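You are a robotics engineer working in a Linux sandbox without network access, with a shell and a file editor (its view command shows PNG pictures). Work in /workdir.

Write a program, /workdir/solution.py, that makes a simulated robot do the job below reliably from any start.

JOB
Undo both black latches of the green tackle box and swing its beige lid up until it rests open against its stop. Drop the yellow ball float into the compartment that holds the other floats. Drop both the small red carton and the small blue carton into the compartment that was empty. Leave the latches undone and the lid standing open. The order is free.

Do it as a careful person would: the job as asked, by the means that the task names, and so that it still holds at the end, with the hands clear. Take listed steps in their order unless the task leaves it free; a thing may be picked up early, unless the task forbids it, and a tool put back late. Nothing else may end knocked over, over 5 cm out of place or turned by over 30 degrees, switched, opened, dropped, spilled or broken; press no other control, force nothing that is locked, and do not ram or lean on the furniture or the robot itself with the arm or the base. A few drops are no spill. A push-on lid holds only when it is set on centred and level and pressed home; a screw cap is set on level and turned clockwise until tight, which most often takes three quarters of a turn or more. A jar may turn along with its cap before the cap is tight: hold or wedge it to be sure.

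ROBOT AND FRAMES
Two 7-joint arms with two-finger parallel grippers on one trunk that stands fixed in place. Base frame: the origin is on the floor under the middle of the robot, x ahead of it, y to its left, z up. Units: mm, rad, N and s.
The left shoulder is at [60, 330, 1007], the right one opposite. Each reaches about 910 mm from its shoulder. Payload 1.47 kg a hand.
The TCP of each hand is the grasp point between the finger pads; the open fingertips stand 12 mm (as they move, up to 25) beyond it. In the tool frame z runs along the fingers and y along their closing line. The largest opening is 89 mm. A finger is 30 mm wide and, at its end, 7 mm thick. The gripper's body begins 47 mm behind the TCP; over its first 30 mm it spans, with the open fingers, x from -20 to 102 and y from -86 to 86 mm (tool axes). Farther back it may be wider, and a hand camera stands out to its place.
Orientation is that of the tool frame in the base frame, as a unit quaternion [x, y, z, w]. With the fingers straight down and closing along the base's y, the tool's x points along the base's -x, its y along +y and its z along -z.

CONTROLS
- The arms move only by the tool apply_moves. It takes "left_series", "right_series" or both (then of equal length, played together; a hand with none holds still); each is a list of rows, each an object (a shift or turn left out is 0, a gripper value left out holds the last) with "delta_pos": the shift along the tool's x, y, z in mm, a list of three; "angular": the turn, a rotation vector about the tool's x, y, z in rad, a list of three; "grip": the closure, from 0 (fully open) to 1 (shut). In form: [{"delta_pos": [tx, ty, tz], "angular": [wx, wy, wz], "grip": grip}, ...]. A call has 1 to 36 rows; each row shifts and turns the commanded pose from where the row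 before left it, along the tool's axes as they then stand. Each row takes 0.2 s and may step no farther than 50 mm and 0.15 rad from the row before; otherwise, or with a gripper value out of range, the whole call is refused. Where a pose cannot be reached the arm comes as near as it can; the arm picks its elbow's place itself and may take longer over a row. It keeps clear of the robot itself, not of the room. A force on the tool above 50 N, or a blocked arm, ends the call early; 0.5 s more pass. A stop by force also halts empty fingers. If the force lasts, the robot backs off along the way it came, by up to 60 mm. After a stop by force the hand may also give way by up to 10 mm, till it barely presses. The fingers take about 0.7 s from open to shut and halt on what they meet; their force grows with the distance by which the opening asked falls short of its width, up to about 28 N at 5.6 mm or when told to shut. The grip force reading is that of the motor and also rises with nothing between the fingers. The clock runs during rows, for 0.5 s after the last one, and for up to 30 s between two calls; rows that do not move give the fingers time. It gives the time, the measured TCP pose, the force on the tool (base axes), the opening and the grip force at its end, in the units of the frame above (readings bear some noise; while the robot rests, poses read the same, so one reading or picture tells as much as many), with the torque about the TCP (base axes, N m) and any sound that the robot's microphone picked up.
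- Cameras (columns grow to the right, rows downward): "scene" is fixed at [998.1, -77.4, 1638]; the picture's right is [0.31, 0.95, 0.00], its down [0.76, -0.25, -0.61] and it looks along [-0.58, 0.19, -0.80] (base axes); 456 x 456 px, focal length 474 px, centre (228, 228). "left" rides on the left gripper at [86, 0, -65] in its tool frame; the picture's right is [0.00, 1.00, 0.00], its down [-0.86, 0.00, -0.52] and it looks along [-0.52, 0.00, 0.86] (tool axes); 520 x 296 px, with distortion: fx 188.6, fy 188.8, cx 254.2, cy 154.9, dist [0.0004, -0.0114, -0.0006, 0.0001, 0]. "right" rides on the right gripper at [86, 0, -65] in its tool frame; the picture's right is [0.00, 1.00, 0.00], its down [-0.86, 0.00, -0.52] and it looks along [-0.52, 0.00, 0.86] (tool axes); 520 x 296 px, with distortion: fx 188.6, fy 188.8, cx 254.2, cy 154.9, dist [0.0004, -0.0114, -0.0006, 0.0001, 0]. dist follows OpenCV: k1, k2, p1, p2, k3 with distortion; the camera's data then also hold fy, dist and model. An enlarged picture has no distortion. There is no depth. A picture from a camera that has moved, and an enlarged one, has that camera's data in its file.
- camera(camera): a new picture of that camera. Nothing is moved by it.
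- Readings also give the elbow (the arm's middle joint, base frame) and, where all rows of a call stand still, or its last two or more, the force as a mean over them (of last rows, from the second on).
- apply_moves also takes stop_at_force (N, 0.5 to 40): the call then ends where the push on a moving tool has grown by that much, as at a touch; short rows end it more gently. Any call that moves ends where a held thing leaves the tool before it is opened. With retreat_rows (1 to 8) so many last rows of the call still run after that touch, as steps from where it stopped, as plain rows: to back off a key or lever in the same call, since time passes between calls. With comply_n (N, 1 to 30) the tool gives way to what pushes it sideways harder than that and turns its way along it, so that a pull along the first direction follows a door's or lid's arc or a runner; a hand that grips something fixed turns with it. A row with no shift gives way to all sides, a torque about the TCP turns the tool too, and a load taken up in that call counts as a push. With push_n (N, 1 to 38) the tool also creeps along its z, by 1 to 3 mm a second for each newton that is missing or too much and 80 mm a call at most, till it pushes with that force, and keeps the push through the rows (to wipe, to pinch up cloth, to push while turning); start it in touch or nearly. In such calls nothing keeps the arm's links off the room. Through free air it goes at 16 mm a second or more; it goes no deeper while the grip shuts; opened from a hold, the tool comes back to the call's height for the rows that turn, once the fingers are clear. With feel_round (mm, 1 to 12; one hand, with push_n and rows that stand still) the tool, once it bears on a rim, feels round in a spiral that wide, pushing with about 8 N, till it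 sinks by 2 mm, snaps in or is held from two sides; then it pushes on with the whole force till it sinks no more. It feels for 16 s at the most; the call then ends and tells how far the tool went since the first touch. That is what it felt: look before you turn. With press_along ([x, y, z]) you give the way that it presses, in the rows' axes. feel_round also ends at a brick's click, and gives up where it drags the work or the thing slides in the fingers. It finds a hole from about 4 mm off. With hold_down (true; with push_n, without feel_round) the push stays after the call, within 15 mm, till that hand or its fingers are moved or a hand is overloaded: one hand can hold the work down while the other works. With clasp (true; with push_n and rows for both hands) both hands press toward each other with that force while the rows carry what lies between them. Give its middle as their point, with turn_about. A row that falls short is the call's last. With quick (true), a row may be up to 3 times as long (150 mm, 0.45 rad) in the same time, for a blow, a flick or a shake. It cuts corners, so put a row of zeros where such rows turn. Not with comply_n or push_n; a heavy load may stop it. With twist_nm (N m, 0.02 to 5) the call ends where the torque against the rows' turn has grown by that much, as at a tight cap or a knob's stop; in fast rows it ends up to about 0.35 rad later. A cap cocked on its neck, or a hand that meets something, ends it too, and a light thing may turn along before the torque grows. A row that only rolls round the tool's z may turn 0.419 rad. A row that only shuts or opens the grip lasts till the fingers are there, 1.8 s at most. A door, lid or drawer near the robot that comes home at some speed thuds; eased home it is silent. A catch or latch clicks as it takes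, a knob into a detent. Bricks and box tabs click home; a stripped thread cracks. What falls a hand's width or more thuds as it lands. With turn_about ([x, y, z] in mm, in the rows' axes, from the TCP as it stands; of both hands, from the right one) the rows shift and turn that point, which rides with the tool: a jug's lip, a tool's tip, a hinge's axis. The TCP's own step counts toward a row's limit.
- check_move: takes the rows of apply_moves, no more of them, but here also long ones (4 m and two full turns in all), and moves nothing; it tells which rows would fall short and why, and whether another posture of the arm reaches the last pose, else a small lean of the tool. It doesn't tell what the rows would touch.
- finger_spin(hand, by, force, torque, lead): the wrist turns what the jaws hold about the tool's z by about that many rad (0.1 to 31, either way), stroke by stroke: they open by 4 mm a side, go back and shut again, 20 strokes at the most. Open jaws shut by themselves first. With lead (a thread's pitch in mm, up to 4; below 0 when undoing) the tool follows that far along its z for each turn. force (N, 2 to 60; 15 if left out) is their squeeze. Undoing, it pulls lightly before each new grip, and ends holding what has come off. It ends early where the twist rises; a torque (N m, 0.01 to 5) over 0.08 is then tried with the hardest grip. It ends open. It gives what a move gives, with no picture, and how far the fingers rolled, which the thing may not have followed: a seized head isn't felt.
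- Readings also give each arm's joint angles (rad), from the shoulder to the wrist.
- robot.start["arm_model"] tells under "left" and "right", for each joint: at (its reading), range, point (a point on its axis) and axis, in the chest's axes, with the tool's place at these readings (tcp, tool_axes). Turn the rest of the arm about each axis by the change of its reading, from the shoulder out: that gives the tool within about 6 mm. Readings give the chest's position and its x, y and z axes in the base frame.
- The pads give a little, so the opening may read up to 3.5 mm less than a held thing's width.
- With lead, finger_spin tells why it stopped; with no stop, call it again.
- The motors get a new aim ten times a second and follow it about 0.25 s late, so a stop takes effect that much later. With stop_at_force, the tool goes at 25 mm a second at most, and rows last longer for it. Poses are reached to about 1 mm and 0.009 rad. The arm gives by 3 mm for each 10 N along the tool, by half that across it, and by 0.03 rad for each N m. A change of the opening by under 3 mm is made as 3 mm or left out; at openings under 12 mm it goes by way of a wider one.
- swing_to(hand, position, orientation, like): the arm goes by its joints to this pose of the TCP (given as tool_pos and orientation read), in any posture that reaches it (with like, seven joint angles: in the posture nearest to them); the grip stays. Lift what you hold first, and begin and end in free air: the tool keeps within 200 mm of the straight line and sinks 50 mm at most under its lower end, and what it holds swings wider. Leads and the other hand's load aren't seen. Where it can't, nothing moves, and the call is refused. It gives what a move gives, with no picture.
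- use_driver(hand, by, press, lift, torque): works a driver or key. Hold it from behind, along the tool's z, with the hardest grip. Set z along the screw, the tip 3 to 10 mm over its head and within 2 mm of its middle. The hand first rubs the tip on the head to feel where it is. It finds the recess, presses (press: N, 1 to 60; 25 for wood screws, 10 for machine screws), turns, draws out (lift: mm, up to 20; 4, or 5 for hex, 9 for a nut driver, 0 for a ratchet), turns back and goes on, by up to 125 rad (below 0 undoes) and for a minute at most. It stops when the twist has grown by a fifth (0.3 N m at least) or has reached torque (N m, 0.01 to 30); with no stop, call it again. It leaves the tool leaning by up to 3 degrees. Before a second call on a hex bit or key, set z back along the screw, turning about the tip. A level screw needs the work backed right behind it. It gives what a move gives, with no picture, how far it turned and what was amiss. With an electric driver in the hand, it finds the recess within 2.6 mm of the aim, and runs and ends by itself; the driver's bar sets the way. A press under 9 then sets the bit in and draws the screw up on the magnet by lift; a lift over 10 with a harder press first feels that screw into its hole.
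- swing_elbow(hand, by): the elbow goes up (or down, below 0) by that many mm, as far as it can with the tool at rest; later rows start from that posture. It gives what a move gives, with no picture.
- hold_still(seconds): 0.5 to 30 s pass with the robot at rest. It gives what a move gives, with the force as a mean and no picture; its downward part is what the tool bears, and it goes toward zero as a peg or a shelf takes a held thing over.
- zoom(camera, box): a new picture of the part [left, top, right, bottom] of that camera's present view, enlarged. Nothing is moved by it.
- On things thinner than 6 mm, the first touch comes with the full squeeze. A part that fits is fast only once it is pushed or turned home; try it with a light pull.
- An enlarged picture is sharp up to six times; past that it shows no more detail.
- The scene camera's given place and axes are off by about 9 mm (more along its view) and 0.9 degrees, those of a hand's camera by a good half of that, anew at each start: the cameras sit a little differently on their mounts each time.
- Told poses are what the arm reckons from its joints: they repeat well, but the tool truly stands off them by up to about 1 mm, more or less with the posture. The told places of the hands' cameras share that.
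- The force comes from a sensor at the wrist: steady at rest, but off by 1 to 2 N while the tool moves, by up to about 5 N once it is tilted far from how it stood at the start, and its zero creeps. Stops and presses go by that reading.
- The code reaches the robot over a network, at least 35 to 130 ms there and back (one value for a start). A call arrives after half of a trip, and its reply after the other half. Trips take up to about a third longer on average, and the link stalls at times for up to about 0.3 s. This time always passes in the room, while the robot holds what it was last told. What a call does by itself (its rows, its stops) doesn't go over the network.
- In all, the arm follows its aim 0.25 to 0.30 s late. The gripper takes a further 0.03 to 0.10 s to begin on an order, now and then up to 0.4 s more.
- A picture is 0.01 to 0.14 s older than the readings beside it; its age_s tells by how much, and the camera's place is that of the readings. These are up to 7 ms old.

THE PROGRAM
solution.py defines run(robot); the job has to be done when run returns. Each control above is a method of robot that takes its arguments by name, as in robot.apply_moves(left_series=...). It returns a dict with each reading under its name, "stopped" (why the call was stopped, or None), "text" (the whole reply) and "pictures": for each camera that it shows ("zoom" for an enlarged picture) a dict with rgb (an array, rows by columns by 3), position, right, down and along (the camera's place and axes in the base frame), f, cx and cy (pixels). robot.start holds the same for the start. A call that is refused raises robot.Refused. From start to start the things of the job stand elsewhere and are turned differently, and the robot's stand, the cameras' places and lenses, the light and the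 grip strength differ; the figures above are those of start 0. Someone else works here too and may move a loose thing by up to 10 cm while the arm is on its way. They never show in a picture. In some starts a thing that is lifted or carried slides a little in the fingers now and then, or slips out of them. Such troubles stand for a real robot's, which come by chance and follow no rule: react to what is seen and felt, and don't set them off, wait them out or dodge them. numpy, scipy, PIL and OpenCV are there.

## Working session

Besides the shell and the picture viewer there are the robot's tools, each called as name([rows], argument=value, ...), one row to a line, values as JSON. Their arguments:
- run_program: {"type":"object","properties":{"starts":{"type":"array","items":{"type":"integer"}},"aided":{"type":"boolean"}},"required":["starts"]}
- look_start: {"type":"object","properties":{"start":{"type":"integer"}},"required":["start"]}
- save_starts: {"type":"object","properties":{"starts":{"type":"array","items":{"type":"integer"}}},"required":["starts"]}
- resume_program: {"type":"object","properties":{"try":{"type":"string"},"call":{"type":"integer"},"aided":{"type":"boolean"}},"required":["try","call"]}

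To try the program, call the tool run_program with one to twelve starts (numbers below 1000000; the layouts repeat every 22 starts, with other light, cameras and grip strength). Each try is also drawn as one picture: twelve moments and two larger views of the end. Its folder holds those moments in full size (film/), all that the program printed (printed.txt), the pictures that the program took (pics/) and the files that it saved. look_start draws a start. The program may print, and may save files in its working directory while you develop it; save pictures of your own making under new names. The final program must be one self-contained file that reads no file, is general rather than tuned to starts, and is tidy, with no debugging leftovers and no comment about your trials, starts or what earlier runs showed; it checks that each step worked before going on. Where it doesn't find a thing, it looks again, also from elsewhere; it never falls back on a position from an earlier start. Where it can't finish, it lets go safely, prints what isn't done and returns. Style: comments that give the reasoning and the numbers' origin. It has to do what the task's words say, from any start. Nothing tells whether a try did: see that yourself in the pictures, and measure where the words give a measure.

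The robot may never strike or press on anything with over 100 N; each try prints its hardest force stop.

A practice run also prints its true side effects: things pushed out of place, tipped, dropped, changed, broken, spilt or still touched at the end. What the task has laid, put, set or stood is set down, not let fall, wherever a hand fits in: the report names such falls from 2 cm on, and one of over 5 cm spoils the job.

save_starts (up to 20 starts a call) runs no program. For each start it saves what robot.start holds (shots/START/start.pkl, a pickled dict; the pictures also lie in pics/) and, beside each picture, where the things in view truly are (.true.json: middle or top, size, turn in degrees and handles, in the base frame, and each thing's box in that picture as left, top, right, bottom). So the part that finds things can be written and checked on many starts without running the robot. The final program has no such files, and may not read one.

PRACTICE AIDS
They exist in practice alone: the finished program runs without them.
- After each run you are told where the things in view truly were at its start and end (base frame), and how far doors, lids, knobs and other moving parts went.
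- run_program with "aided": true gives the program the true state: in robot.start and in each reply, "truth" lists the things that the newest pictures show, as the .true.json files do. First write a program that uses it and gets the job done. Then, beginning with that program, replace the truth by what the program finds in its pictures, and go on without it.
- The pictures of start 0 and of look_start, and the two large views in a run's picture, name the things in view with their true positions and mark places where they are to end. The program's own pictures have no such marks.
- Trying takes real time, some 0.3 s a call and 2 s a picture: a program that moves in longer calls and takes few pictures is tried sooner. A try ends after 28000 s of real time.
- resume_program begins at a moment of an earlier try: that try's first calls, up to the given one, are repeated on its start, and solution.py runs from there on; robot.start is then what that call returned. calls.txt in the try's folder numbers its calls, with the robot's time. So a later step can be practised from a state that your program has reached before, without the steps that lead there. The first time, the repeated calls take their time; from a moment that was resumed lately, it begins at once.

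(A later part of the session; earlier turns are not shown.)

```bash
cd /workdir && cat src/a_geometry.py src/b_vision.py
```

```text
"""Open the tackle box and put the yellow float and the two cartons into it.

The hand cameras find the box, and their mounts are calibrated on its lid. One hand pins the
light box down while the other pulls a latch off. The lid is swung up by its tab. Each loose
thing is then looked at closely, gripped lightly and set down on the floor of its compartment.
Every step is checked in a new picture and repeated if it did not work.

Lengths are in mm, angles in degrees, forces in N.
"""
import heapq
from contextlib import suppress
from functools import lru_cache
from itertools import islice, product

import cv2
import numpy as np
from scipy.ndimage import gaussian_filter1d, map_coordinates
from scipy.optimize import least_squares, minimize
from scipy.spatial.transform import Rotation


class Trouble(Exception):
    """A step did not work; the text tells why."""


# ------------------------------------------------------------------------------------ geometry

UP = np.array([0.0, 0.0, 1.0])
DOWN = np.diag([-1.0, 1.0, -1.0])  # tool axes with the fingers down, closing along y


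def turn(x=0.0, y=0.0, z=0.0):
    """The matrix of a rotation vector."""
    return cv2.Rodrigues(np.radians([x, y, z], dtype=float))[0]


def angle_between(axes, other):
    return np.degrees(Rotation.from_matrix(axes.T @ other).magnitude())


class Frame:
    """A place with axes; a @ b is the frame that stands at b within a."""

    def __init__(self, place=(0, 0, 0), axes=np.eye(3)):
        self.place = np.array(place, float)
        self.axes = axes

    def __matmul__(self, other):
        return Frame(self.out(other.place), self.axes @ other.axes)

    def out(self, points):
        return np.asarray(points) @ self.axes.T + self.place

    def into(self, points):
        return (np.asarray(points) - self.place) @ self.axes

    def inverse(self):
        return Frame(self.into([0, 0, 0]), self.axes.T)

    def shifted(self, by):
        return Frame(self.place + by, self.axes)

    def backed(self, by):
        """A tool pose drawn back along its fingers."""
        return self.shifted(-by * self.axes[:, 2])

    def heading(self):
        return np.degrees(np.arctan2(self.axes[1, 0], self.axes[0, 0]))


def level(x, y, z, heading):
    return Frame((x, y, z), turn(z=heading))


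class Solid:
    """A cuboid of the given half sizes, grown by a radius (a ball if the sizes are nil)."""

    def __init__(self, frame, half, radius=0.0):
        self.frame, self.half, self.radius = frame, np.array(half, float), radius

    def within(self, frame):
        return Solid(frame @ self.frame, self.half, self.radius)

    def moved(self, shift, rotation):
        """The same solid shifted, and turned about its middle."""
        return Solid(Frame(self.frame.place + shift, turn(*rotation) @ self.frame.axes), self.half, self.radius)

    def tilt(self):
        return np.degrees(np.arccos(np.clip(self.frame.axes[2, 2], -1, 1)))

    def bottom(self):
        return self.frame.place[2] - np.abs(self.frame.axes[2]) @ self.half - self.radius

    def corners(self):
        return self.frame.out(np.array(list(product((-1, 1), repeat=3))) * (self.half + self.radius))

    def distance(self, points):
        beyond = np.abs(self.frame.into(points)) - self.half
        return np.linalg.norm(np.maximum(beyond, 0), axis=-1) - self.radius

    def surface(self, spacing):
        """Points that cover the surface."""
        size = self.half + self.radius
        steps = [np.linspace(-1, 1, int(np.ceil(2 * s / spacing)) + 1) for s in size]
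        cube = np.stack(np.meshgrid(*steps), -1).reshape(-1, 3)
        shell = cube[np.abs(cube).max(1) == 1]
        round_part = self.radius * shell / np.linalg.norm(shell, axis=1, keepdims=True)
        return self.frame.out(shell * self.half + round_part)

    def hides(self, eye, points, margin):
        """Which sight lines from the eye to the points pass through it (the slab test)."""
        start = self.frame.into(eye)
        way = self.frame.into(points) - start + 1e-9
        size = self.half + self.radius + margin
        one, other = (-size - start) / way, (size - start) / way
        enter, leave = np.minimum(one, other).max(-1), np.maximum(one, other).min(-1)
        return (enter < leave) & (enter < 1) & (enter > 0)


def block(x, y, z):
    """The solid that fills these three ranges."""
    ranges = np.array([x, y, z], float)
    return Solid(Frame(ranges.mean(1)), np.ptp(ranges, axis=1) / 2)


class Space:
    """Distances to a set of solids, kept in a grid so that many poses can be tried quickly."""

    CELL = 2.0
    FAR = 14.0  # more room than this is of no further use

    def __init__(self, frame, solids):
        self.frame = frame
        solids = [solid.within(frame.inverse()) for solid in solids]
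        corners = np.concatenate([solid.corners() for solid in solids])
        self.low = corners.min(0) - self.FAR - self.CELL
        self.grid = np.full(self.cells(corners.max(0) + self.FAR) + 2, self.FAR, np.float32)
        for solid in solids:
            first = self.cells(solid.corners().min(0) - self.FAR)
            last = self.cells(solid.corners().max(0) + self.FAR)
            part = tuple(slice(a, b + 1) for a, b in zip(first, last))
            points = np.moveaxis(np.mgrid[part], 0, -1) * self.CELL + self.low
            self.grid[part] = np.minimum(self.grid[part], solid.distance(points))

    def cells(self, points):
        return np.rint((points - self.low) / self.CELL).astype(np.int32)

    def gap(self, points):
        """The least distance to any solid for each cloud in points (..., n, 3)."""
        cells = np.moveaxis(self.cells(self.frame.into(points)), -1, 0)
        return self.grid.take(np.ravel_multi_index(cells, self.grid.shape, mode="clip")).min(-1)


# ------------------------------------------------------------------------------- the gripper

FULL_OPENING = 88.7  # the reading of the open gripper
CAMERA_PLACE = np.array([86.0, 0.0, -65.0])  # in the tool frame, from the robot's data sheet


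def tip_length(opening):
    """How far the fingertips stand beyond the TCP: they swing on 55 mm links, from 12 to 25."""
    return np.sqrt(55.0 ** 2 - (opening / 2 - 9.0) ** 2) - 30.0


def finger_solids(opening):
    """Pads, their backing and the outer links of both fingers, as measured on the gripper."""
    face, tip = opening / 2, tip_length(opening)
    openings = (0, 44, 62, FULL_OPENING)
    knuckle = np.array([0, np.interp(opening, openings, (51, 70, 76, 85)),
                        np.interp(opening, openings, (-36, -48, -54, -67))])
    finger = [block((-15, 15), (face, face + 7), (tip - 39, tip)),
              block((-9, 9), (face, face + 13), (tip - 45, tip - 8)),
              block((-13, 13), (face + 4, face + 16), (tip - 51, tip - 39))]
    for start, end in (([0, face + 14, tip - 41], knuckle), (knuckle, [0, 50, -85])):
        way = np.subtract(end, start)
        link = block((-9, 9), (0, np.linalg.norm(way)), (-10, 0))
        finger.append(link.within(Frame(start, turn(x=np.degrees(np.arctan2(way[2], way[1]))))))
    return finger + [solid.within(Frame(axes=turn(z=180))) for solid in finger]


HAND_BODY = [block((-28, 28), (-50, 50), (-80, -46)),  # palm
             block((-37, 37), (-50, 50), (-150, -80)),  # motor housing
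             block((-57, -30), (-16, 16), (-116, -79)),  # connector box
             block((72, 106), (-15, 15), (-97, -65)),  # camera
             block((33, 72), (-15, 15), (-125, -90)),  # its strut
             block((-45, 45), (-45, 45), (-260, -150))]  # wrist


@lru_cache(maxsize=None)
def hand_points(opening):
    """The hand's surface; the fingers densely enough that no wall passes between the points."""
    return np.concatenate([solid.surface(7) for solid in finger_solids(opening)]
                          + [solid.surface(18) for solid in HAND_BODY])


# ------------------------------------------------------------------------------------ the box
# Sizes as measured on the box. Its frame lies on the table under its middle; x runs from the
# latches to the hinge.

HALF_DEPTH, HALF_WIDTH, RIM, FLOOR, WALL = 85.0, 155.0, 62.0, 4.0, 4.0
LID_TOP = 70.0
HINGE = (87.0, 0.0, RIM)
LID_STOP = 104.0  # the angle at which the lid rests against its stop
TAB_REACH, TAB_WIDTH = 181.0, 60.0  # from the hinge to the middle of the lid's tab; its width
LATCH_PIVOT_X, LATCH_Y, LATCH_PIVOT_Z = -89.0, 95.0, 43.0
LATCH_STOP = 80.0  # the angle of a latch that is folded right out
BAYS = (-102.0, 0.0, 102.0)  # y of the three compartments' middles
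BAY_HALF = np.array([81.0, 49.0])


class Box:
    def __init__(self, frame):
        self.frame = frame
        self.lid = 0.0
        self.latches = {1: 0.0, -1: 0.0}  # by side: 1 is the left one
        self.floats = []  # those that were in it from the start, in its own frame

    def hinge(self, angle):
        return self.frame @ Frame(HINGE, turn(y=angle))

    def lid_solids(self, angle):
        plate = block((-172, -2), (-HALF_WIDTH, HALF_WIDTH), (0, LID_TOP - RIM))
        tab = block((-189, -172), (-TAB_WIDTH / 2, TAB_WIDTH / 2), (2, LID_TOP - RIM))
        return [solid.within(self.hinge(angle)) for solid in (plate, tab)]

    def latch_solids(self, side, angle):
        """A latch is a T: an upright plate, and a cap that reaches over the lid."""
        pivot = self.frame @ Frame((LATCH_PIVOT_X, side * LATCH_Y, LATCH_PIVOT_Z), turn(y=-angle))
        plate, cap = block((-2, 2), (-17, 17), (-3, 32)), block((-11, 11), (-17, 17), (28, 32))
        return [solid.within(pivot) for solid in (plate, cap)]

    def body(self):
        return block((-HALF_DEPTH, HALF_DEPTH), (-HALF_WIDTH, HALF_WIDTH), (0, RIM)).within(self.frame)

    def wall_solids(self):
        depth, width, height = (-HALF_DEPTH, HALF_DEPTH), (-HALF_WIDTH, HALF_WIDTH), (0, RIM)
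        walls = [block((x, x + WALL), width, height) for x in (-HALF_DEPTH, BAY_HALF[0])]
        walls += [block(depth, (y, y + WALL), height)
                  for y in (-HALF_WIDTH, *(bay + BAY_HALF[1] for bay in BAYS))]
        walls += [block((-93, -HALF_DEPTH), (y - 24, y + 24), (37, 49))  # the latches' bearings
                  for y in (-LATCH_Y, LATCH_Y)]
        return [solid.within(self.frame) for solid in walls]

    def solids(self):
        solids = self.wall_solids() + self.lid_solids(self.lid)
        for side, angle in self.latches.items():
            solids += self.latch_solids(side, angle)
        return solids

    def float_solids(self):
        return [solid.within(self.frame) for solid in self.floats]

    def bay_at(self, point):
        """The compartment that lies under a point, or None."""
        x, y, _ = self.frame.into(point)
        if abs(x) > HALF_DEPTH or abs(y) > HALF_WIDTH:
            return None
        return min(BAYS, key=lambda bay: abs(bay - y))

    def ground_at(self, point):
        """The height of the table, or of the box's floor, under a point."""
        return self.frame.place[2] + (0.0 if self.bay_at(point) is None else FLOOR)


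# ------------------------------------------------------------------------------------- seeing
# Colours are judged by log(red / green) and log(blue / green), after a white balance on the
# grey room: shade does not change these. The limits lie about midway between the table (0, 0)
# and the colour, which is given beside each.

GLARE = 165  # the table stays darker than this grey level; a lamp's glare whites out any paint
SURE, LIKELY = 0.86, 0.55  # outlines match by about 0.95 in a clear view, by 0.7 if a float shows a sliver


def beige(red, blue):  # (0.0, -0.17)
    return (np.abs(red) < 0.11) & (blue < -0.08) & (blue > -0.35)


def green(red, blue):  # (-0.25, -0.15)
    return (red < -0.10) & (blue < 0.06)


def yellow(red, blue):  # (0.1, -1.6)
    return (np.abs(red) < 0.3) & (blue < -0.6)


def carton_red(red, blue):  # (0.9, -0.15), paler where the white print blurs into it
    return (red > 0.33) & (blue > -0.55)


def carton_blue(red, blue):  # (-0.7, 0.5)
    return (red < -0.2) & (blue > 0.17)


def float_paint(red, blue):  # any strong warm colour: red, orange, yellow
    return red - blue > 0.6


def tints(rgb):
    logs = np.log(rgb + 7.0)  # the offset keeps the grain of black pixels from counting as colour
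    return logs[..., 0] - logs[..., 1], logs[..., 2] - logs[..., 1]


class Eye:
    """What is learnt about one camera: its colour cast and how it sits on its mount."""

    def __init__(self, data):
        rgb = data["rgb"].reshape(-1, 3).astype(float)
        rgb = rgb[(rgb.min(1) > 30) & (rgb.max(1) < 245)]
        self.white = np.median(rgb / rgb[:, 1:2], axis=0)
        self.mount = np.zeros(6)  # shift and turn in the camera's own axes
        self.doubt = 10.0  # how far a sight line may be off at the fingers


class Picture:
    def __init__(self, data, eye, screens=()):
        """screens: solids that ride with the camera and hide part of the room."""
        self.eye, self.screens = eye, list(screens)
        self.rgb = (data["rgb"] / eye.white).astype(np.float32)
        self.told = Frame(data["position"], np.column_stack([data["right"], data["down"], data["along"]]))
        self.focal = np.array([data["f"], data.get("fy", data["f"])])
        self.centre = np.array([data["cx"], data["cy"]]) - 0.5  # as an array index
        self.dist = np.array(data.get("dist", np.zeros(5)), float)

    def camera(self, mount=None):
        mount = self.eye.mount if mount is None else mount
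        return self.told @ Frame(mount[:3], turn(*mount[3:]))

    def pixels(self, points, mount=None):
        local = self.camera(mount).into(points)
        # The lens formula holds only near the field of view; clipped points still land outside it.
        x, y = (np.clip(local[..., i] / np.maximum(local[..., 2], 1.0), -1.7, 1.7) for i in (0, 1))
        k1, k2, p1, p2, k3 = self.dist
        r = x * x + y * y
        gain = 1 + r * (k1 + r * (k2 + r * k3))
        bent = np.stack([x * gain + 2 * p1 * x * y + p2 * (r + 2 * x * x),
                         y * gain + 2 * p2 * x * y + p1 * (r + 2 * y * y)], -1)
        return bent * self.focal + self.centre

    def on_plane(self, pixels, height):
        """Where the sight lines through these pixels meet a level plane."""
        pixels = np.asarray(pixels, float)
        bent = ((pixels - self.centre) / self.focal).reshape(-1, 1, 2)
        flat = cv2.undistortPoints(bent, np.eye(3), self.dist).reshape(pixels.shape)
        camera = self.camera()
        rays = np.concatenate([flat, np.ones_like(flat[..., :1])], -1) @ camera.axes.T
        return camera.place + rays * (height - camera.place[2]) / np.minimum(rays[..., 2:], -1e-3)

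    def sees(self, points, solids=()):
        pixels = self.pixels(points)
        seen = np.all((pixels > 1) & (pixels < np.array(self.rgb.shape[1::-1]) - 2), axis=-1)
        for solid in self.screens:
            seen &= ~solid.hides(self.camera().place, points, self.eye.doubt)
        for solid in solids:
< truncated lines 354-476 >
...lace

    def area(shift):
        return cell ** 2 * votes[box.body().hides(eye - shift, eye - shift + 10 * (points - eye), 0)].sum()

    best = max(area(np.array([x, y, 0])) for x, y in product(range(-24, 25, 12), repeat=2))
    return best - area(np.zeros(3)) > 400  # a strip of 4 by 50, which counts twice


def covered(picture, solids):
    """The pixels that these solids would cover."""
    canvas = np.zeros(picture.rgb.shape[:2], np.uint8)
    for solid in solids:
        hull = cv2.convexHull(np.rint(picture.pixels(solid.corners()) * 16).astype(np.int32))
        cv2.fillConvexPoly(canvas, hull, 1, shift=4)
    return canvas > 0


def best_angle(picture, votes, solids_at, angles):
    """The angle at which a hinged part would cover the most votes."""
    return angles[np.argmax([votes[covered(picture, solids_at(angle))].sum() for angle in angles])]


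def lid_angle(picture, box):
    rows, columns = picture.rgb.shape[:2]
    pixels = plane(np.arange(rows), np.arange(columns), 0)[..., 1::-1]
    clear = picture.sees(picture.on_plane(pixels, box.frame.place[2]))
    votes = np.where(beige(*tints(cv2.blur(picture.rgb, (3, 3)))), 1, -1) * clear
    return best_angle(picture, votes, box.lid_solids, np.arange(0.0, 115))


def latch_angle(picture, box, side):
    """A latch shows against the box by its lack of colour. Against the table it is about 0.4 times
    as bright, but shadows and its own sheen make that the weaker evidence."""
    ahead = box.frame.out(plane(np.arange(-150, -90, 3), side * LATCH_Y + np.arange(-70, 70, 3), 0))
    table = picture.colours(ahead).mean(2)[picture.sees(ahead)]
    if not len(table):
        return box.latches[side]
    light, tint = picture.rgb.mean(2), tints(picture.rgb)
    grey = ~green(*tint) & ~beige(*tint) & (light < GLARE)
    votes = np.where(covered(picture, [box.body(), box.lid_solids(box.lid)[0]]),
                     np.where(grey, 1.0, -1.0), np.where(light < 0.7 * np.median(table), 0.4, -0.4))
    return best_angle(picture, votes, lambda angle: box.latch_solids(side, angle), np.arange(0, LATCH_STOP + 1, 5))


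class Thing:
    """A loose thing: its colour, the ways it can lie, and where it was last seen or put."""

    def __init__(self, name, colour, shapes):
        self.name, self.colour, self.shapes = name, colour, shapes
        self.solid = None
        self.match = 0.0  # how well a picture has confirmed that solid
        self.missed = []  # the solids as which it has been looked for in vain


BALL_RADIUS, BALL_STEM = 15.0, 7.0  # the floats, as measured; the stem stands along a float's z
BALL = [Solid(Frame(), (0, 0, 0), BALL_RADIUS)]
CARTON = [Solid(Frame(), half) for half in ((26, 18, 10), (26, 10, 18), (18, 10, 26))]  # 52 x 36 x 20
SPHERE = Solid(Frame(), (0, 0, 0), 1.0).surface(0.1)


def stem_of(ball):
    return Solid(ball.frame @ Frame((0, 0, BALL_RADIUS + BALL_STEM - 4)), (0, 0, 0), 4.0)


def blobs(picture, thing, table):
    """The places of patches that have a thing's colour and roughly its size."""
    mask = cv2.morphologyEx(thing.colour(*tints(picture.rgb)).astype(np.uint8), cv2.MORPH_CLOSE, np.ones((3, 3)))
    size = 2 * np.linalg.norm(thing.shapes[0].half) + 2 * thing.shapes[0].radius
    places = []
    for contour in cv2.findContours(mask, cv2.RETR_EXTERNAL, cv2.CHAIN_APPROX_SIMPLE)[0]:
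        middle, radius = cv2.minEnclosingCircle(contour)
        place = picture.on_plane(middle, table + 12)
        across = 2 * radius * picture.camera().into(place)[2] / picture.focal[0]
        if radius > 2 and 0.45 * size < across < 1.8 * size and picture.sees(place):
            places.append(place)
    return places


class Patch:
    """A thing's patch of colour round a point, against which outlines are tried."""

    CELL, CELLS = 0.6, 200  # a square of 120 mm that faces the camera

    def __init__(self, picture, colour, point, box=None):
        self.eye = picture.camera().place
        sight = point - self.eye
        self.depth = np.linalg.norm(sight)
        self.face = Frame(self.eye, Rotation.align_vectors([sight], [UP])[0].as_matrix())
        steps = (np.arange(self.CELLS) - self.CELLS / 2) * self.CELL
        points, off_middle = self.face.out(plane(steps, steps, self.depth)), np.hypot(*np.meshgrid(steps, steps))
        colours, in_view = picture.colours(points), picture.sees(points)
        if box and colour is carton_red:  # the red floats would pass for part of the carton
            for ball in box.float_solids():
                in_view &= ~self.outline(ball.frame.place + (BALL_RADIUS + 3) * SPHERE)

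        painted = (colour(*tints(colours)) & in_view).astype(np.uint8)
        painted = cv2.morphologyEx(painted, cv2.MORPH_OPEN, np.ones((3, 3)))
        labels = cv2.connectedComponents(cv2.dilate(painted, np.ones((7, 7))))[1] * painted
        self.painted = labels == 1 + np.bincount(labels[off_middle < 24], minlength=2)[1:].argmax()
        cells = np.argwhere(self.painted)
        self.middle = self.face.out([*(cells.mean(0) - self.CELLS / 2) * self.CELL, self.depth]) if len(cells) else None
        # Wood and cork pass for red and yellow at a stretch; a part of the true paint passes even if paled.
        paled = colour(*((1.0 if colour is carton_blue else 0.6) * tint for tint in tints(colours)))
        self.vivid = len(cells) > 0 and paled[self.painted].mean() > 0.2

        # Only what lies nearer than the thing can hide it.
        upper = self.eye + (points - self.eye) * (point[2] + 5 - self.eye[2]) / (points[..., 2:] - self.eye[2])
        self.clear, light = in_view & picture.sees(upper, box.solids() if box else ()), colours.mean(-1)
        self.seen = self.clear & (light < GLARE) | (painted > 0)
        self.filled = self.fill(cells) & self.seen  # the things are convex: this closes up their print
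        # A float's white half is about 1.4 times as bright as the table round it.
        self.white = self.clear & ~self.painted & (light > 1.15 * np.percentile(light[abs(off_middle - 36) < 6], 70))

    def fill(self, cells):
        canvas = np.zeros((self.CELLS, self.CELLS), np.uint8)
        if len(cells):
            cv2.fillConvexPoly(canvas, cv2.convexHull(np.rint(cells[:, ::-1] * 16).astype(np.int32)), 1, shift=4)
        return canvas > 0

    def outline(self, points):
        local = self.face.into(points)
        slopes = np.clip(local[:, :2] / np.maximum(local[:, 2:], 1.0), -2, 2)
        return self.fill(slopes * self.depth / self.CELL + self.CELLS / 2)

    def counts(self, solid):
        """For a thing that lies like this, how many cells bear it out, lack it, are left over and are hidden."""
        outline = self.outline(paint(solid, self.eye))
        parts = [(outline, self.filled, self.seen)]
        if solid.radius and solid.frame.axes[:, 2] @ (self.eye - solid.frame.place) < 0:
            white = self.outline(ball_half(solid, self.eye, -1))  # it has rolled over: its paint is a crescent
            parts = [(outline & ~white, self.painted, self.seen), (white, self.white, self.clear)]
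        cells = [(part & found, part & seen & ~found, part & ~seen) for part, found, seen in parts]
        shown, lacking, hidden = np.sum([[np.count_nonzero(mask) for mask in masks] for masks in cells], axis=0)
        return shown, lacking, np.count_nonzero(parts[0][1] & ~parts[0][0]), hidden

    def lacks(self, solid):
        """The share of a thing that is in plain view and yet not to be seen."""
        shown, lacking, _, hidden = self.counts(solid)
        return lacking / (shown + lacking + hidden + 1)

    def match(self, solid):
        """Overlap over union, 0 to 1. What is hidden counts a little against it: a corner is poor evidence."""
        shown, lacking, left_over, hidden = self.counts(solid)
        return shown / (shown + lacking + left_over + 0.25 * hidden + 1)

    def centred(self, solid):
        """The solid shifted on its level so that its paint lies behind the patch's middle."""
        middle, sight = paint(solid, self.eye).mean(0), self.middle - self.eye
        return solid.within(Frame(self.eye + sight * (middle[2] - self.eye[2]) / sight[2] - middle))


def ball_half(ball, eye, sign):
    """The points that an eye sees of a float's painted half (1) or of its white half (-1)."""
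    shown = (sign * SPHERE @ ball.frame.axes[:, 2] >= 0) & (SPHERE @ (eye - ball.frame.place) > ball.radius)
    return ball.frame.place + ball.radius * SPHERE[shown]


def paint(solid, eye):
    """Points whose outline is that of a thing's coloured part."""
    if not solid.radius:
        return solid.corners()
    stem = stem_of(solid)
    return np.concatenate([ball_half(solid, eye, 1), stem.frame.place + stem.radius * SPHERE[::40]])


def climb(score, steps):
    """The small values that score best, and that score."""
    start = np.zeros(len(steps))
    found = minimize(lambda values: -score(values), start, method="Nelder-Mead",
                     options={"initial_simplex": np.vstack([start, np.diag(steps)]), "xatol": 0.2, "fatol": 0.002})
    return found.x, -found.fun


def settle(patches, solid, ground):
    """Shift and turn a solid till it matches best: (match, solid). With one picture it stays
    on its level; several also give its height and, for a carton, its tilt."""
    steps = np.array([3, 3, 3, 20, 20, 0] if solid.radius else [3, 3, 3, 10, 10, 6])
    if len(patches) == 1:
        steps[[2] if solid.radius else [2, 3, 4]] = 0

    def moved(values):
        change = np.zeros(6)
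        change[steps > 0] = values
        return solid.moved(change[:3], change[3:])

    def score(values):  # the small costs leave it upright on the ground unless the pictures show otherwise
        trial = moved(values)
        cost = 0.001 * min(trial.tilt(), 25) + 0.005 * min(abs(trial.bottom() - ground), 12)
        return np.mean([patch.match(trial) for patch in patches]) - cost

    values, match = climb(score, steps[steps > 0])
    return match, moved(values)


CARTON_TURNS = [turn(z=heading) for heading in range(0, 180, 10)]
BALL_TURNS = [turn(z=heading) @ turn(y=tilt)  # upright, or rolled over until the stem props it
              for tilt, step in ((0, 360), (55, 60), (105, 30), (130, 30)) for heading in range(0, 360, step)]


def first_fits(patch, thing, ground):
    """(match, solid) for each way in which a thing could lie on the ground to give this patch."""
    fits = []
    for shape in thing.shapes if patch.vivid else ():
        place = (*patch.middle[:2], ground + shape.half[2] + shape.radius)
        starts = [patch.centred(shape.within(Frame(place, axes))) for axes in (BALL_TURNS if shape.radius else CARTON_TURNS)]
        best = sorted(starts, key=patch.match)
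        fits += [settle([patch], solid, ground) for solid in ([starts[0], *best[-2:]] if shape.radius else best[-1:])]
    return fits


def fit_thing(pictures, thing, point, box):
    """How a thing lies near a point: how well that matches the pictures, and its solid."""
    patches = [Patch(picture, thing.colour, point, box) for picture in pictures]
    ground = box.ground_at(point)
    fits = [fit for patch in patches for fit in first_fits(patch, thing, ground)]
    for _ in range(2 if len(patches) > 1 else 0):  # twice, as a search in six dimensions tends to halt early
        fits = [settle(patches, solid, ground) for _, solid in fits]
    return max(fits, key=lambda fit: fit[0], default=(0.0, None))


def apart(solid, other):
    """How far the corners of one estimate of a thing lie from those of another."""
    if solid.radius:
        return np.linalg.norm(solid.frame.place - other.frame.place)
    return np.linalg.norm(solid.corners()[:, None] - other.corners(), axis=-1).min(1).max()


def refit(picture, thing, box):
    """The small shift by which a picture corrects a thing's place, or None if that place is bare."""
    known = thing.solid
    patch = Patch(picture, thing.colour, known.frame.place, box)
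    if patch.lacks(known) > 0.7:
        return None
    match, solid = settle([patch], known, known.bottom())
    # Two good views differ by up to 8 mm; a larger shift is more likely a misfit.
    return solid.frame.place - known.frame.place if match > 0.8 and apart(solid, known) < 12 else np.zeros(3)


def sightings(picture, thing, box):
    """(match, solid) for all that looks like the thing within the arms' reach, the best first."""
    fits = []
    for place in blobs(picture, thing, box.frame.place[2]):
        if 300 < place[0] < 900 and abs(place[1]) < 700:
            match, solid = fit_thing([picture], thing, place, box)
            could_be_float = thing.colour is carton_red and box.bay_at(place) is not None
            rival = fit_thing([picture], Thing("red float", carton_red, BALL), place, box)[0] if could_be_float else 0
            if match > max(LIKELY, rival):
                fits.append((match, solid))
    return sorted(fits, key=lambda fit: -fit[0])


def fit_load(picture, thing, pose, load):
    """How a thing sits between the pads now: how well that matches, and its solid in the tool frame.

    Flat pads leave it free only to slide along them and to tilt about the closing line.
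    """
    patch = Patch(picture, thing.colour, pose.out(load.frame.place))

    def slid(values):
        return load.moved((values[0], 0, values[1]), (0, values[2], 0))

    def score(values):  # the small cost leaves alone what the picture does not show
        cost = 0.006 * np.linalg.norm(values[:2]) + (0.0006 if load.radius else 0.002) * abs(values[2])
        return patch.match(slid(values).within(pose)) - cost

    values, match = climb(score, (4, 4, 25 if load.radius else 8))
    return match, slid(values)


def bay_contents(picture, box, bay):
    """The floats in a compartment as solids, and the share of its floor that is not bare."""
    xs, ys = np.arange(-BAY_HALF[0], BAY_HALF[0] + 1), bay + np.arange(-BAY_HALF[1], BAY_HALF[1] + 1)
    inner = box.frame.out(plane(xs[6:-6], ys[6:-6], FLOOR + 5))
    bare = picture.votes(inner, green, box.wall_solids())
    taken = cv2.morphologyEx((bare < 0).astype(np.uint8), cv2.MORPH_OPEN, np.ones((5, 5)))

    points = box.frame.out(plane(xs, ys, FLOOR + BALL_RADIUS))
    painted = (picture.votes(points, float_paint, box.wall_solids()) > 0).astype(np.float32)
    disc = cv2.getStructuringElement(cv2.MORPH_ELLIPSE, (int(2 * BALL_RADIUS) + 1,) * 2).astype(np.float32)
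    floats = []
    while True:
        cover = cv2.filter2D(painted, -1, disc / disc.sum(), borderType=cv2.BORDER_CONSTANT)
        if cover.max() < 0.4:  # a float on its side still shows half a disc of paint
            return floats, taken.sum() / max(1, np.count_nonzero(bare))
        row, column = np.unravel_index(cover.argmax(), cover.shape)
        cv2.circle(painted, (int(column), int(row)), int(BALL_RADIUS) + 5, 0, -1)
        _, solid = fit_thing([picture], Thing("float", float_paint, BALL), points[row, column], box)
        if solid is not None:
            floats.append(solid)
```

```bash
cd /workdir && sed -n 85,220p src/b_vision.py
```

```text
        pixels = self.pixels(points)
        seen = np.all((pixels > 1) & (pixels < np.array(self.rgb.shape[1::-1]) - 2), axis=-1)
        for solid in self.screens:
            seen &= ~solid.hides(self.camera().place, points, self.eye.doubt)
        for solid in solids:
            seen &= ~solid.hides(self.camera().place, points, 0.5)
        return seen

    def colours(self, points):
        """The colours at a two-dimensional array of points."""
        return cv2.remap(self.rgb, self.pixels(points).astype(np.float32), None, cv2.INTER_LINEAR)

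    def votes(self, points, colour, solids=()):
        """1 where a point has the colour, -1 where it has not, 0 where it cannot be seen."""
        return np.where(colour(*tints(self.colours(points))), 1.0, -1.0) * self.sees(points, solids)


def plane(xs, ys, height):
    """A two-dimensional array of points; rows follow x."""
    x, y = np.meshgrid(xs, ys, indexing="ij")
    return np.stack([x, y, np.full(x.shape, float(height))], -1)


def box_top(is_open):
    """The colour that the box shows from above, and at what height."""
    return (green, RIM) if is_open else (beige, LID_TOP)


def search_box(pictures, table_heights, is_open):
    """The box's rough frame, or None: the best box-sized rectangle in a view from above."""
    colour, rise = box_top(is_open)
    cell, band = 5.0, 20.0
    xs, ys = np.arange(300, 1000, cell), np.arange(-600, 600, cell)  # all that the arms reach
    around = plane(np.arange(-200, 201, cell), np.arange(-200, 201, cell), 0)
    best, best_score = None, 0.4  # a perfect match scores 1
    for table in table_heights:
        votes = sum(picture.votes(plane(xs, ys, table + rise), colour) for picture in pictures)
        votes = np.sign(votes).astype(np.float32)
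        for heading in range(-40, 41, 4):
            beyond = (np.abs(around @ turn(z=heading))[..., :2] - (HALF_DEPTH, HALF_WIDTH)).max(-1)
            inside, ring = beyond < 0, (beyond >= 0) & (beyond < band)
            scores = cv2.filter2D(votes, -1, (inside / inside.sum() - ring / ring.sum()) / 2)
            i, j = np.unravel_index(scores.argmax(), scores.shape)
            if scores[i, j] > best_score:
                best, best_score = level(xs[i], ys[j], table, heading), scores[i, j]
    return best


def outline_marks(picture, frame, is_open, reach):
    """Short pieces of the box's outline, and where the picture shows each of them.

    The outline is that of the lid or, once that is up, of the green body. Returns the pieces'
    middles (box frame), the pixels, the outward directions in the picture and how many pieces
    are in view. reach is how many pixels to either side are searched.
    """
    along = np.arange(-135.0, 136, 15)
    front = along[(is_open | (np.abs(along) > 40)) & (np.abs(np.abs(along) - LATCH_Y) > 27)]  # no tab or latch
    back = [] if is_open else along  # the foot of the open lid would be taken for the back rim
    pieces = np.array([(HALF_DEPTH, y, 1, 0) for y in back] + [(-HALF_DEPTH, y, -1, 0) for y in front]
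                      + [(x, side * HALF_WIDTH, 0, side) for x in np.arange(-67.5, 68, 15) for side in (1, -1)])
    # A side that faces the camera adds its lower edge to the outline, any other its upper one.
    facing = np.sum((frame.into(picture.camera().place)[:2] - pieces[:, :2]) * pieces[:, 2:], axis=1) > 0
    low, high = (0.0, RIM) if is_open else (RIM, LID_TOP)
    middles = np.column_stack([pieces[:, :2], np.where(facing, low, high)])
    ways = np.column_stack([-pieces[:, 3], pieces[:, 2], np.zeros(len(pieces))])
    points = frame.out(middles[:, None] + ways[:, None] * np.linspace(-7, 7, 9)[:, None])
    pixels, seen = picture.pixels(points), picture.sees(points).all(1)
    normals = (pixels[:, -1] - pixels[:, 0])[:, ::-1] * (1, -1)
    normals /= np.linalg.norm(normals, axis=1, keepdims=True) + 1e-9
    normals *= np.sign(np.sum((pixels[:, 4] - picture.pixels(frame.place + high * UP)) * normals, 1))[:, None]

    offsets = np.arange(-reach - 3, reach + 3.1, 0.25)
    across = (pixels[:, :, None] + normals[:, None, None] * offsets[:, None])[..., ::-1]
    profiles = np.stack([map_coordinates(picture.rgb[..., c], np.moveaxis(across, -1, 0), mode="nearest").mean(1)
                         for c in range(3)], -1)
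    if is_open:  # shadows and inner edges have more contrast than the outline, but no change of tint
        slopes = -gaussian_filter1d(profiles[..., 1] - profiles[..., 0], 4, axis=1, order=1)
    elif reach > 2:  # far off, only the lid's own colour tells its edge from others
        slopes = -gaussian_filter1d(profiles[..., 1] - profiles[..., 2], 4, axis=1, order=1)
    else:  # close by, the whole contrast is sharper
        slopes = np.linalg.norm(gaussian_filter1d(profiles, 2, axis=1, order=1), axis=-1)
    slopes, offsets = slopes[:, 12:-12], offsets[12:-12]
    found = offsets[slopes.argmax(1)]
    good = seen & (np.abs(found) < reach) & (slopes.max(1) > 0.25)  # a grey level per pixel
    return middles[good], (pixels[:, 4] + normals * found[:, None])[good], normals[good], seen.sum()


def fit_box(pictures, guess, is_open, calibrate=False):
    """The box's frame to about a millimetre, or None if the outline is not where guessed.

    With calibrate, the table's height and the cameras' mounts are fitted too: a mount error
    turns with the hand, so pictures from different sides tell it apart from the box's place.
    """
    eyes = list({id(picture.eye): picture.eye for picture in pictures}.values())
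    values = np.concatenate([guess.place, [guess.heading()]] + [eye.mount for eye in eyes])
    mount_spread = np.tile([6, 6, 6, 0.6, 0.6, 0.6], len(eyes))  # from the robot's data sheet
    free = np.arange(len(values)) if calibrate else np.array([0, 1, 3])

    def misses(trial):
        values[free] = trial
        frame, mounts = level(*values[:4]), values[4:].reshape(-1, 6)
        return [np.sum((picture.pixels(frame.out(middles), mounts[eyes.index(picture.eye)]) - found) * normals, 1)
                for picture, (middles, found, normals, _) in zip(pictures, marks)]

    for reach in (14, 8, 4, 2, 1.5):
        marks = [outline_marks(picture, level(*values[:4]), is_open, reach) for picture in pictures]
        if sum(len(mark[0]) for mark in marks) < 12:
            return None
        best = least_squares(lambda trial: np.concatenate(misses(trial) + [0.3 * values[4:] / mount_spread]),
                             values[free], loss="soft_l1", f_scale=0.4).x
        agree = np.abs(np.concatenate(misses(best))) < 1.0
        for eye, mount in zip(eyes, values[4:].reshape(-1, 6)):
            eye.mount = mount.copy()
    frame, (colour, rise) = level(*values[:4]), box_top(is_open)
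    top = frame.out(plane(np.arange(-75, 76, 10), np.arange(-145, 146, 10), rise))
    on_ends = np.abs(np.concatenate([mark[0][:, 1] for mark in marks])) == HALF_WIDTH
    if (sum(picture.votes(top, colour).sum() for picture in pictures) > 0
            and agree.sum() > 0.6 * sum(mark[3] for mark in marks)
            and min(sum(agree & on_ends), sum(agree & ~on_ends)) >= 5):
        return frame
    return None


def box_has_moved(picture, box):
    """Whether the open box's green fits its silhouette better a little to one side."""
    cell = 3.0
    points = box.frame.out(plane(np.arange(-250, 251, cell), np.arange(-320, 321, cell), RIM))
    votes, eye = picture.votes(points, green), picture.camera().place

    def area(shift):
        return cell ** 2 * votes[box.body().hides(eye - shift, eye - shift + 10 * (points - eye), 0)].sum()

    best = max(area(np.array([x, y, 0])) for x, y in product(range(-24, 25, 12), repeat=2))
    return best - area(np.zeros(3)) > 400  # a strip of 4 by 50, which counts twice
```

```bash
cd /workdir && cat src/c_hand.py
```

```text
# ------------------------------------------------------------------------------------ the arms

MAX_ROWS, ROW_STEP, ROW_TURN = 36, 45.0, 8.0  # a little under the limits of apply_moves
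CARRY_STEP = 25.0  # 125 mm a second: what slips out at this speed is not flung far
ELBOW_UP = [0, -0.2, 0, 2.0, 0, 1.5, -2.3]  # joint angles (rad) of an arm that lies in an upright plane
SQUEEZE = 5.0  # the opening asked lies this far under a thing's width: 12 N on a carton, of 28 in full
TOUCH = 3.0  # the least push that stands clear of the force reading's 1 to 2 N of error


class Dropped(Trouble):
    """What the hand held has left it."""


def tool_axes(spin, lean=(0.0, 0.0)):
    """Fingers down, spun about the vertical, then leant so that they point along lean (x, y)."""
    return turn(x=lean[1], y=-lean[0]) @ turn(z=spin) @ DOWN


class Hand:
    def __init__(self, robot, name):
        self.robot, self.name = robot, name
        self.side = 1 if name == "left" else -1
        self.shoulder = np.add(robot.start["chest position"], robot.start["arm_model"][name]["point"][0])
        # At rest the hand is clear of the other arm and the table, and the wrist is well off its stop.
        self.rest = Frame(self.shoulder + (340, 0, 100), tool_axes(45 * self.side))
        self.eye = Eye(robot.start["pictures"][name])
        self.load = None  # the solid that it holds, in the tool frame
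        self.read(robot.start)
        self.aim = self.pose  # rows count from the commanded pose, which is not reported

    def read(self, reply):
        axes = Rotation.from_quat(reply[self.name + "_orientation"]).as_matrix()
        self.pose = Frame(reply[self.name + "_tool_pos"], axes)
        self.opening = reply[self.name + "_gripper_width"]
        self.joints = reply[self.name + "_joint angles"]

    def send(self, rows, **how):
        reply = self.robot.apply_moves(**{self.name + "_series": rows}, **how)
        self.read(reply)
        return reply["stopped"]

    def unfold(self):
        """Go to rest with the elbow up."""
        try:
            self.read(self.robot.swing_to(hand=self.name, position=self.rest.place.tolist(), like=ELBOW_UP,
                                          orientation=Rotation.from_matrix(self.rest.axes).as_quat().tolist()))
            self.aim = self.pose
        except self.robot.Refused:
            self.move(self.rest)

    def is_twisted(self):
        """Whether the upper arm is tipped backward and turned aside, as at the start or after long
        spins. From there the first joint meets its stop before the hand gets across the middle."""
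        return self.joints[1] < -0.2 and abs(self.joints[0]) > 0.9

    def solids(self):
        return [solid.within(self.pose) for solid in finger_solids(self.opening) + HAND_BODY]

    def points(self, opening=None):
        cloud = hand_points(round(self.opening if opening is None else opening))
        return cloud if self.load is None else np.concatenate([cloud, self.load.surface(6)])

    def attitude(self, axes):
        """Lean (x, y) and spin as tool_axes takes them. The spin is counted within the wrist's own
        range (see least_spin), so that a turn from one attitude to another never crosses its stop."""
        flat = axes[:2, 2]
        lean = flat / (np.linalg.norm(flat) + 1e-12) * np.degrees(np.arccos(np.clip(-axes[2, 2], -1, 1)))
        spin = Frame(axes=turn(x=lean[1], y=-lean[0]).T @ axes @ DOWN).heading()
        middle = 120 * self.side
        return np.array([*lean, (spin - middle + 180) % 360 - 180 + middle])

    def outward(self, point):
        """The level direction from the shoulder; fingers that lean this way reach farther."""
        way = (point - self.shoulder)[:2]
        return way / np.linalg.norm(way)

    def least_spin(self, places):
        """By the arm's model, the wrist is 7 degrees from its stop when the hand's camera is on the
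        shoulder's side. From there the left hand spins to the left, the right one to the right."""
        way = places - self.shoulder
        return self.side * np.degrees(np.arctan2(way[..., 1], way[..., 0])) + 5

    def may_reach(self, places, axes):
        """A quick guess, which check_move has to confirm. By the arm's model the wrist lies 247
        behind the TCP and 76 to the side, and 649 from the shoulder at the most."""
        wrist = places - 247 * axes[:, 2] - self.shoulder
        along = wrist @ axes[:, 2]
        across = np.linalg.norm(wrist - along[..., None] * axes[:, 2], axis=-1)
        spun = self.side * self.attitude(axes)[2] - self.least_spin(places)
        return (np.hypot(along, across - 76) < 636) & (spun > 0) & (spun < 270)

    def steps(self, way, step, swing):
        """The poses from the present aim through those of way, in steps of at most this size."""
        poses = [self.aim]
        for goal in way:
            start, first = poses[-1].place, self.attitude(poses[-1].axes)
            shift, change = goal.place - start, self.attitude(goal.axes) - first
            count = max(np.linalg.norm(shift) / step, (np.hypot(*change[:2]) + abs(change[2])) / swing)
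            for share in np.linspace(0, 1, int(count) + 2)[1:]:
                *lean, spin = first + share * change
                poses.append(Frame(start + share * shift, tool_axes(spin, lean)))
        return poses

    def rows(self, way, step, swing):
        poses = self.steps(way, step, swing)
        moves = [before.inverse() @ after for before, after in zip(poses, poses[1:])]
        return [{"delta_pos": move.place.tolist(), "angular": Rotation.from_matrix(move.axes).as_rotvec().tolist()}
                for move in moves]

    def reaches(self, *way):
        rows = self.rows(way, 250, 30)
        try:
            return "every row is in reach" in self.robot.check_move(**{self.name + "_series": rows})["text"]
        except self.robot.Refused:
            return False

    def move(self, *way, step=ROW_STEP, opening=None, touch=None):
        """Go through these poses. Returns whether a push of touch newtons ended the move."""
        rows = self.rows(way, min(step, CARRY_STEP) if self.load else step, ROW_TURN)
        if opening is not None:
            rows[0]["grip"] = float(np.clip(1 - opening / FULL_OPENING, 0, 1))
        how = {} if touch is None else {"stop_at_force": touch}
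        for first in range(0, len(rows), MAX_ROWS):
            stopped = self.send(rows[first:first + MAX_ROWS], **how)
            if stopped:
                break
        off = np.linalg.norm(self.pose.place - way[-1].place)
        arrived = not stopped and off < 2.5 and angle_between(self.pose.axes, way[-1].axes) < 1.2
        self.aim = way[-1] if arrived else self.pose
        if stopped and "left the tool" in stopped:
            raise Dropped(f"it slipped out of the {self.name} hand")
        if stopped and (touch is None or "as much as was asked" not in stopped):
            raise Trouble(f"the {self.name} arm was stopped: {stopped}")
        if not stopped and off > 45:  # less than that is the give of an arm that has been pressing
            raise Trouble(f"the {self.name} arm fell {off:.0f} mm short")
        return bool(stopped)

    def grip(self, opening):
        self.send([{"grip": float(np.clip(1 - opening / FULL_OPENING, 0, 1))}])

    def pinches(self, width):
        """Whether fingers that were told to squeeze a thing of this width have halted on it, or on its stem."""
        return width - SQUEEZE + 1.5 < self.opening < width + BALL_STEM + 2

    def photo(self, others=()):
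        data = self.robot.camera(camera=self.name)["pictures"][self.name]
        fingers = [solid.within(self.pose) for solid in finger_solids(self.opening)]
        return Picture(data, self.eye, fingers + list(others))

    def viewpoint(self, target, distance, spin, lean):
        """The pose that shows a target in the part of the picture above the fingers, which is
        about 20 degrees off their direction."""
        axes = tool_axes(spin, lean)
        return Frame(target - axes @ (turn(y=-20) @ UP * distance + CAMERA_PLACE), axes)


# ------------------------------------------------------------------------- choosing the grips

ROOMY, TIGHT = 8.0, 2.0  # clearances: places are known to about 2 mm, so 8 is as good as any
RELEASE = 8.0  # how far the fingers open to let go
SKIM, CARRY_RISE = 12.0, RIM + 20  # how high the underside of a load stays over the table, and over the box


def cheapest_first(options, judge):
    """Yield results in order of cost, judging no more options than needed.

    options are (cost, arguments); judge(*arguments) gives (further cost, result) or None.
    """
    heap = [(cost, number, False, arguments) for number, (cost, arguments) in enumerate(options)]
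    heapq.heapify(heap)
    while heap:
        cost, number, judged, item = heapq.heappop(heap)
        if judged:
            yield item
        elif verdict := judge(*item):
            heapq.heappush(heap, (cost + verdict[0], number, True, verdict[1]))


def cramp(gap):
    """The cost of a narrow clearance; one unit of cost is about 8 degrees of lean."""
    return np.where(gap < TIGHT, np.inf, 1.5 * np.maximum(0, ROOMY - gap))


class Grasp:
    def __init__(self, pose, width, opening, way_out):
        self.pose, self.width, self.opening, self.way_out = pose, width, opening, way_out
        self.ready = pose.backed(60)

    def shift(self, by):
        self.pose, self.way_out = self.pose.shifted(by), [pose.shifted(by) for pose in self.way_out]


def way_out_from(solid, box):
    """The shifts that lift a thing to the carrying height, out from under a latch if need be."""
    column = solid.surface(6) + np.arange(0, 60, 6)[:, None, None] * UP
    latches = [part for side, angle in box.latches.items() for part in box.latch_solids(side, angle)]
    out = np.zeros(3)
    while box.bay_at(solid.frame.place) is None and min(part.distance(column + out).min() for part in latches) < 4:
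        out -= 5 * box.frame.axes[:, 0]
    top = out + (box.frame.place[2] + CARRY_RISE - solid.bottom()) * UP
    return [out + 3 * UP, top] if out.any() else [top]


def grasps(hand, solid, box, space):
    """Ways to grip a thing, the plainest and roomiest first."""
    size = solid.half + solid.radius
    ground = box.ground_at(solid.frame.place)
    shifts = way_out_from(solid, box)
    sweep = np.concatenate([np.linspace(a, b, 8) for a, b in zip([np.zeros(3)] + shifts, shifts)])

    def judge(flat, width, stem, pitch, roll, slide, slack, shallow):
        axes = flat @ turn(y=pitch) @ turn(x=roll)
        shut, wide = round(width + abs(stem)), round(width + abs(stem) + 2 * slack)
        # The tips go 10 mm past the thing's middle, but stay 3.5 mm off the ground.
        pose = Frame(solid.frame.place + flat @ (slide, stem / 2, 0), axes).backed(tip_length(shut) - 10 + shallow)
        short = max(0, (ground + 3.5 - pose.out(hand_points(shut))[:, 2].min()) / -axes[2, 2])
        pose = pose.backed(short)
        if short + shallow > (6 if solid.radius else size[2] + 3) or not hand.may_reach(pose.place, axes):
            return None
        way_in = pose.out(hand_points(wide)) - np.arange(0, 61, 12)[:, None, None] * axes[:, 2]
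        gap = min(space.gap(way_in).min(), space.gap(pose.out(hand_points(shut)) + sweep[:, None]).min())
        if gap < TIGHT:
            return None
        return float(cramp(gap)), Grasp(pose, width, wide, [pose.shifted(shift) for shift in shifts])

    options = []
    for spin in range(0, 360, 15 if solid.radius else 90):
        flat = (box.frame if solid.radius else solid.frame).axes @ turn(z=spin) @ DOWN
        length, width = 2 * (size[:2] if spin % 180 == 0 else size[1::-1])
        stem = 0.0  # how far a fallen float's stem stands out toward the one pad or the other
        if solid.radius:
            reach = (stem_of(solid).surface(2) - solid.frame.place) @ flat[:, 1]
            stem = max(reach.max() - solid.radius, 0) + min(reach.min() + solid.radius, 0)
        plain = abs(hand.attitude(flat)[2] - 90 * hand.side) / 120 + width / 16 + abs(stem) / 2
        slides = [slide for slide in (0, 6, -6, 12, -12, 17, -17) if abs(slide) <= length / 2 - 9]
        shallows = (0, 6) if solid.radius else [shallow for shallow in (0, 10, 18, 26) if shallow <= size[2]]
        for pitch, roll, slide, slack, shallow in product((0, 12, -12, 24, -24, 36, -36), (0, 14, -14, 28, -28),
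                                                          slides, (9, 5, 3), shallows):
            cost = plain + abs(pitch) / 8 + abs(roll) / 4 + abs(slide) / 3 + (9 - slack) * 0.75 + shallow / 2
            options.append((cost, (flat, width, stem, pitch, roll, slide, slack, shallow)))
    return cheapest_first(options, judge)


def landings(hand, load, width, box, bay, space, leave_room):
    """Poses in which to let go of a load in a compartment, the best first.

    The open linkage is wider than a compartment, so the fingers must close roughly along it.
    Walls and neighbours all stand on the floor: where the last pose is clear, so is the way down.
    With leave_room the load goes to the far end, since another is to follow.
    """
    spots = plane(np.arange(-64, 65, 4), bay + np.arange(-32, 33, 4), FLOOR).reshape(-1, 3)
    wish = 0.13 * (64 - spots[:, 0]) if leave_room else 0.005 * np.abs(spots[:, 0])
    spots = box.frame.out(spots)
    upright = load.frame.axes.T  # tool axes in which the load stands level
    if load.radius and upright[2, 2] > -0.85:  # a float that had fallen over stays so
        upright = DOWN
    surface, fingers = load.surface(6) - load.frame.place, hand_points(round(width + RELEASE)) - load.frame.place

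    def judge(spin, lean, fall):
        axes = turn(x=lean[1], y=-lean[0]) @ turn(z=spin) @ upright
        body, cloud = surface @ axes.T, fingers @ axes.T
        middles = spots + (fall - min(body[:, 2].min(), cloud[:, 2].min() - 2)) * UP
        places = middles - axes @ load.frame.place
        cost = np.where(hand.may_reach(places, axes), wish, np.inf)
        gap = space.gap(middles[:, None] + body)
        fit = np.isfinite(cost + cramp(gap))
        gap[fit] = np.minimum(gap[fit], space.gap(middles[fit, None] + cloud))
        cost += cramp(gap) - 0.05 * gap + 0.05 * Space.FAR
        return (cost.min(), Frame(places[cost.argmin()], axes)) if np.isfinite(cost.min()) else None

    ways = [hand.outward(spots.mean(0)), *(box.frame.axes[:2, :2] @ way for way in ((1, 0), (0, 1), (0, -1)))]
    leans = [np.zeros(2)] + [way * angle for way in ways for angle in (8, 16, 24)]
    along = box.frame.heading() + 90 * hand.side - hand.attitude(upright)[2]
    options = [(abs(skew) / 30 + np.linalg.norm(lean) / 8 + (fall - 1) / 4, (along + skew, lean, fall))
               for skew, lean, fall in product(range(-45, 46, 15), leans, (1, 7, 13))]
    return cheapest_first(options, judge)
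```

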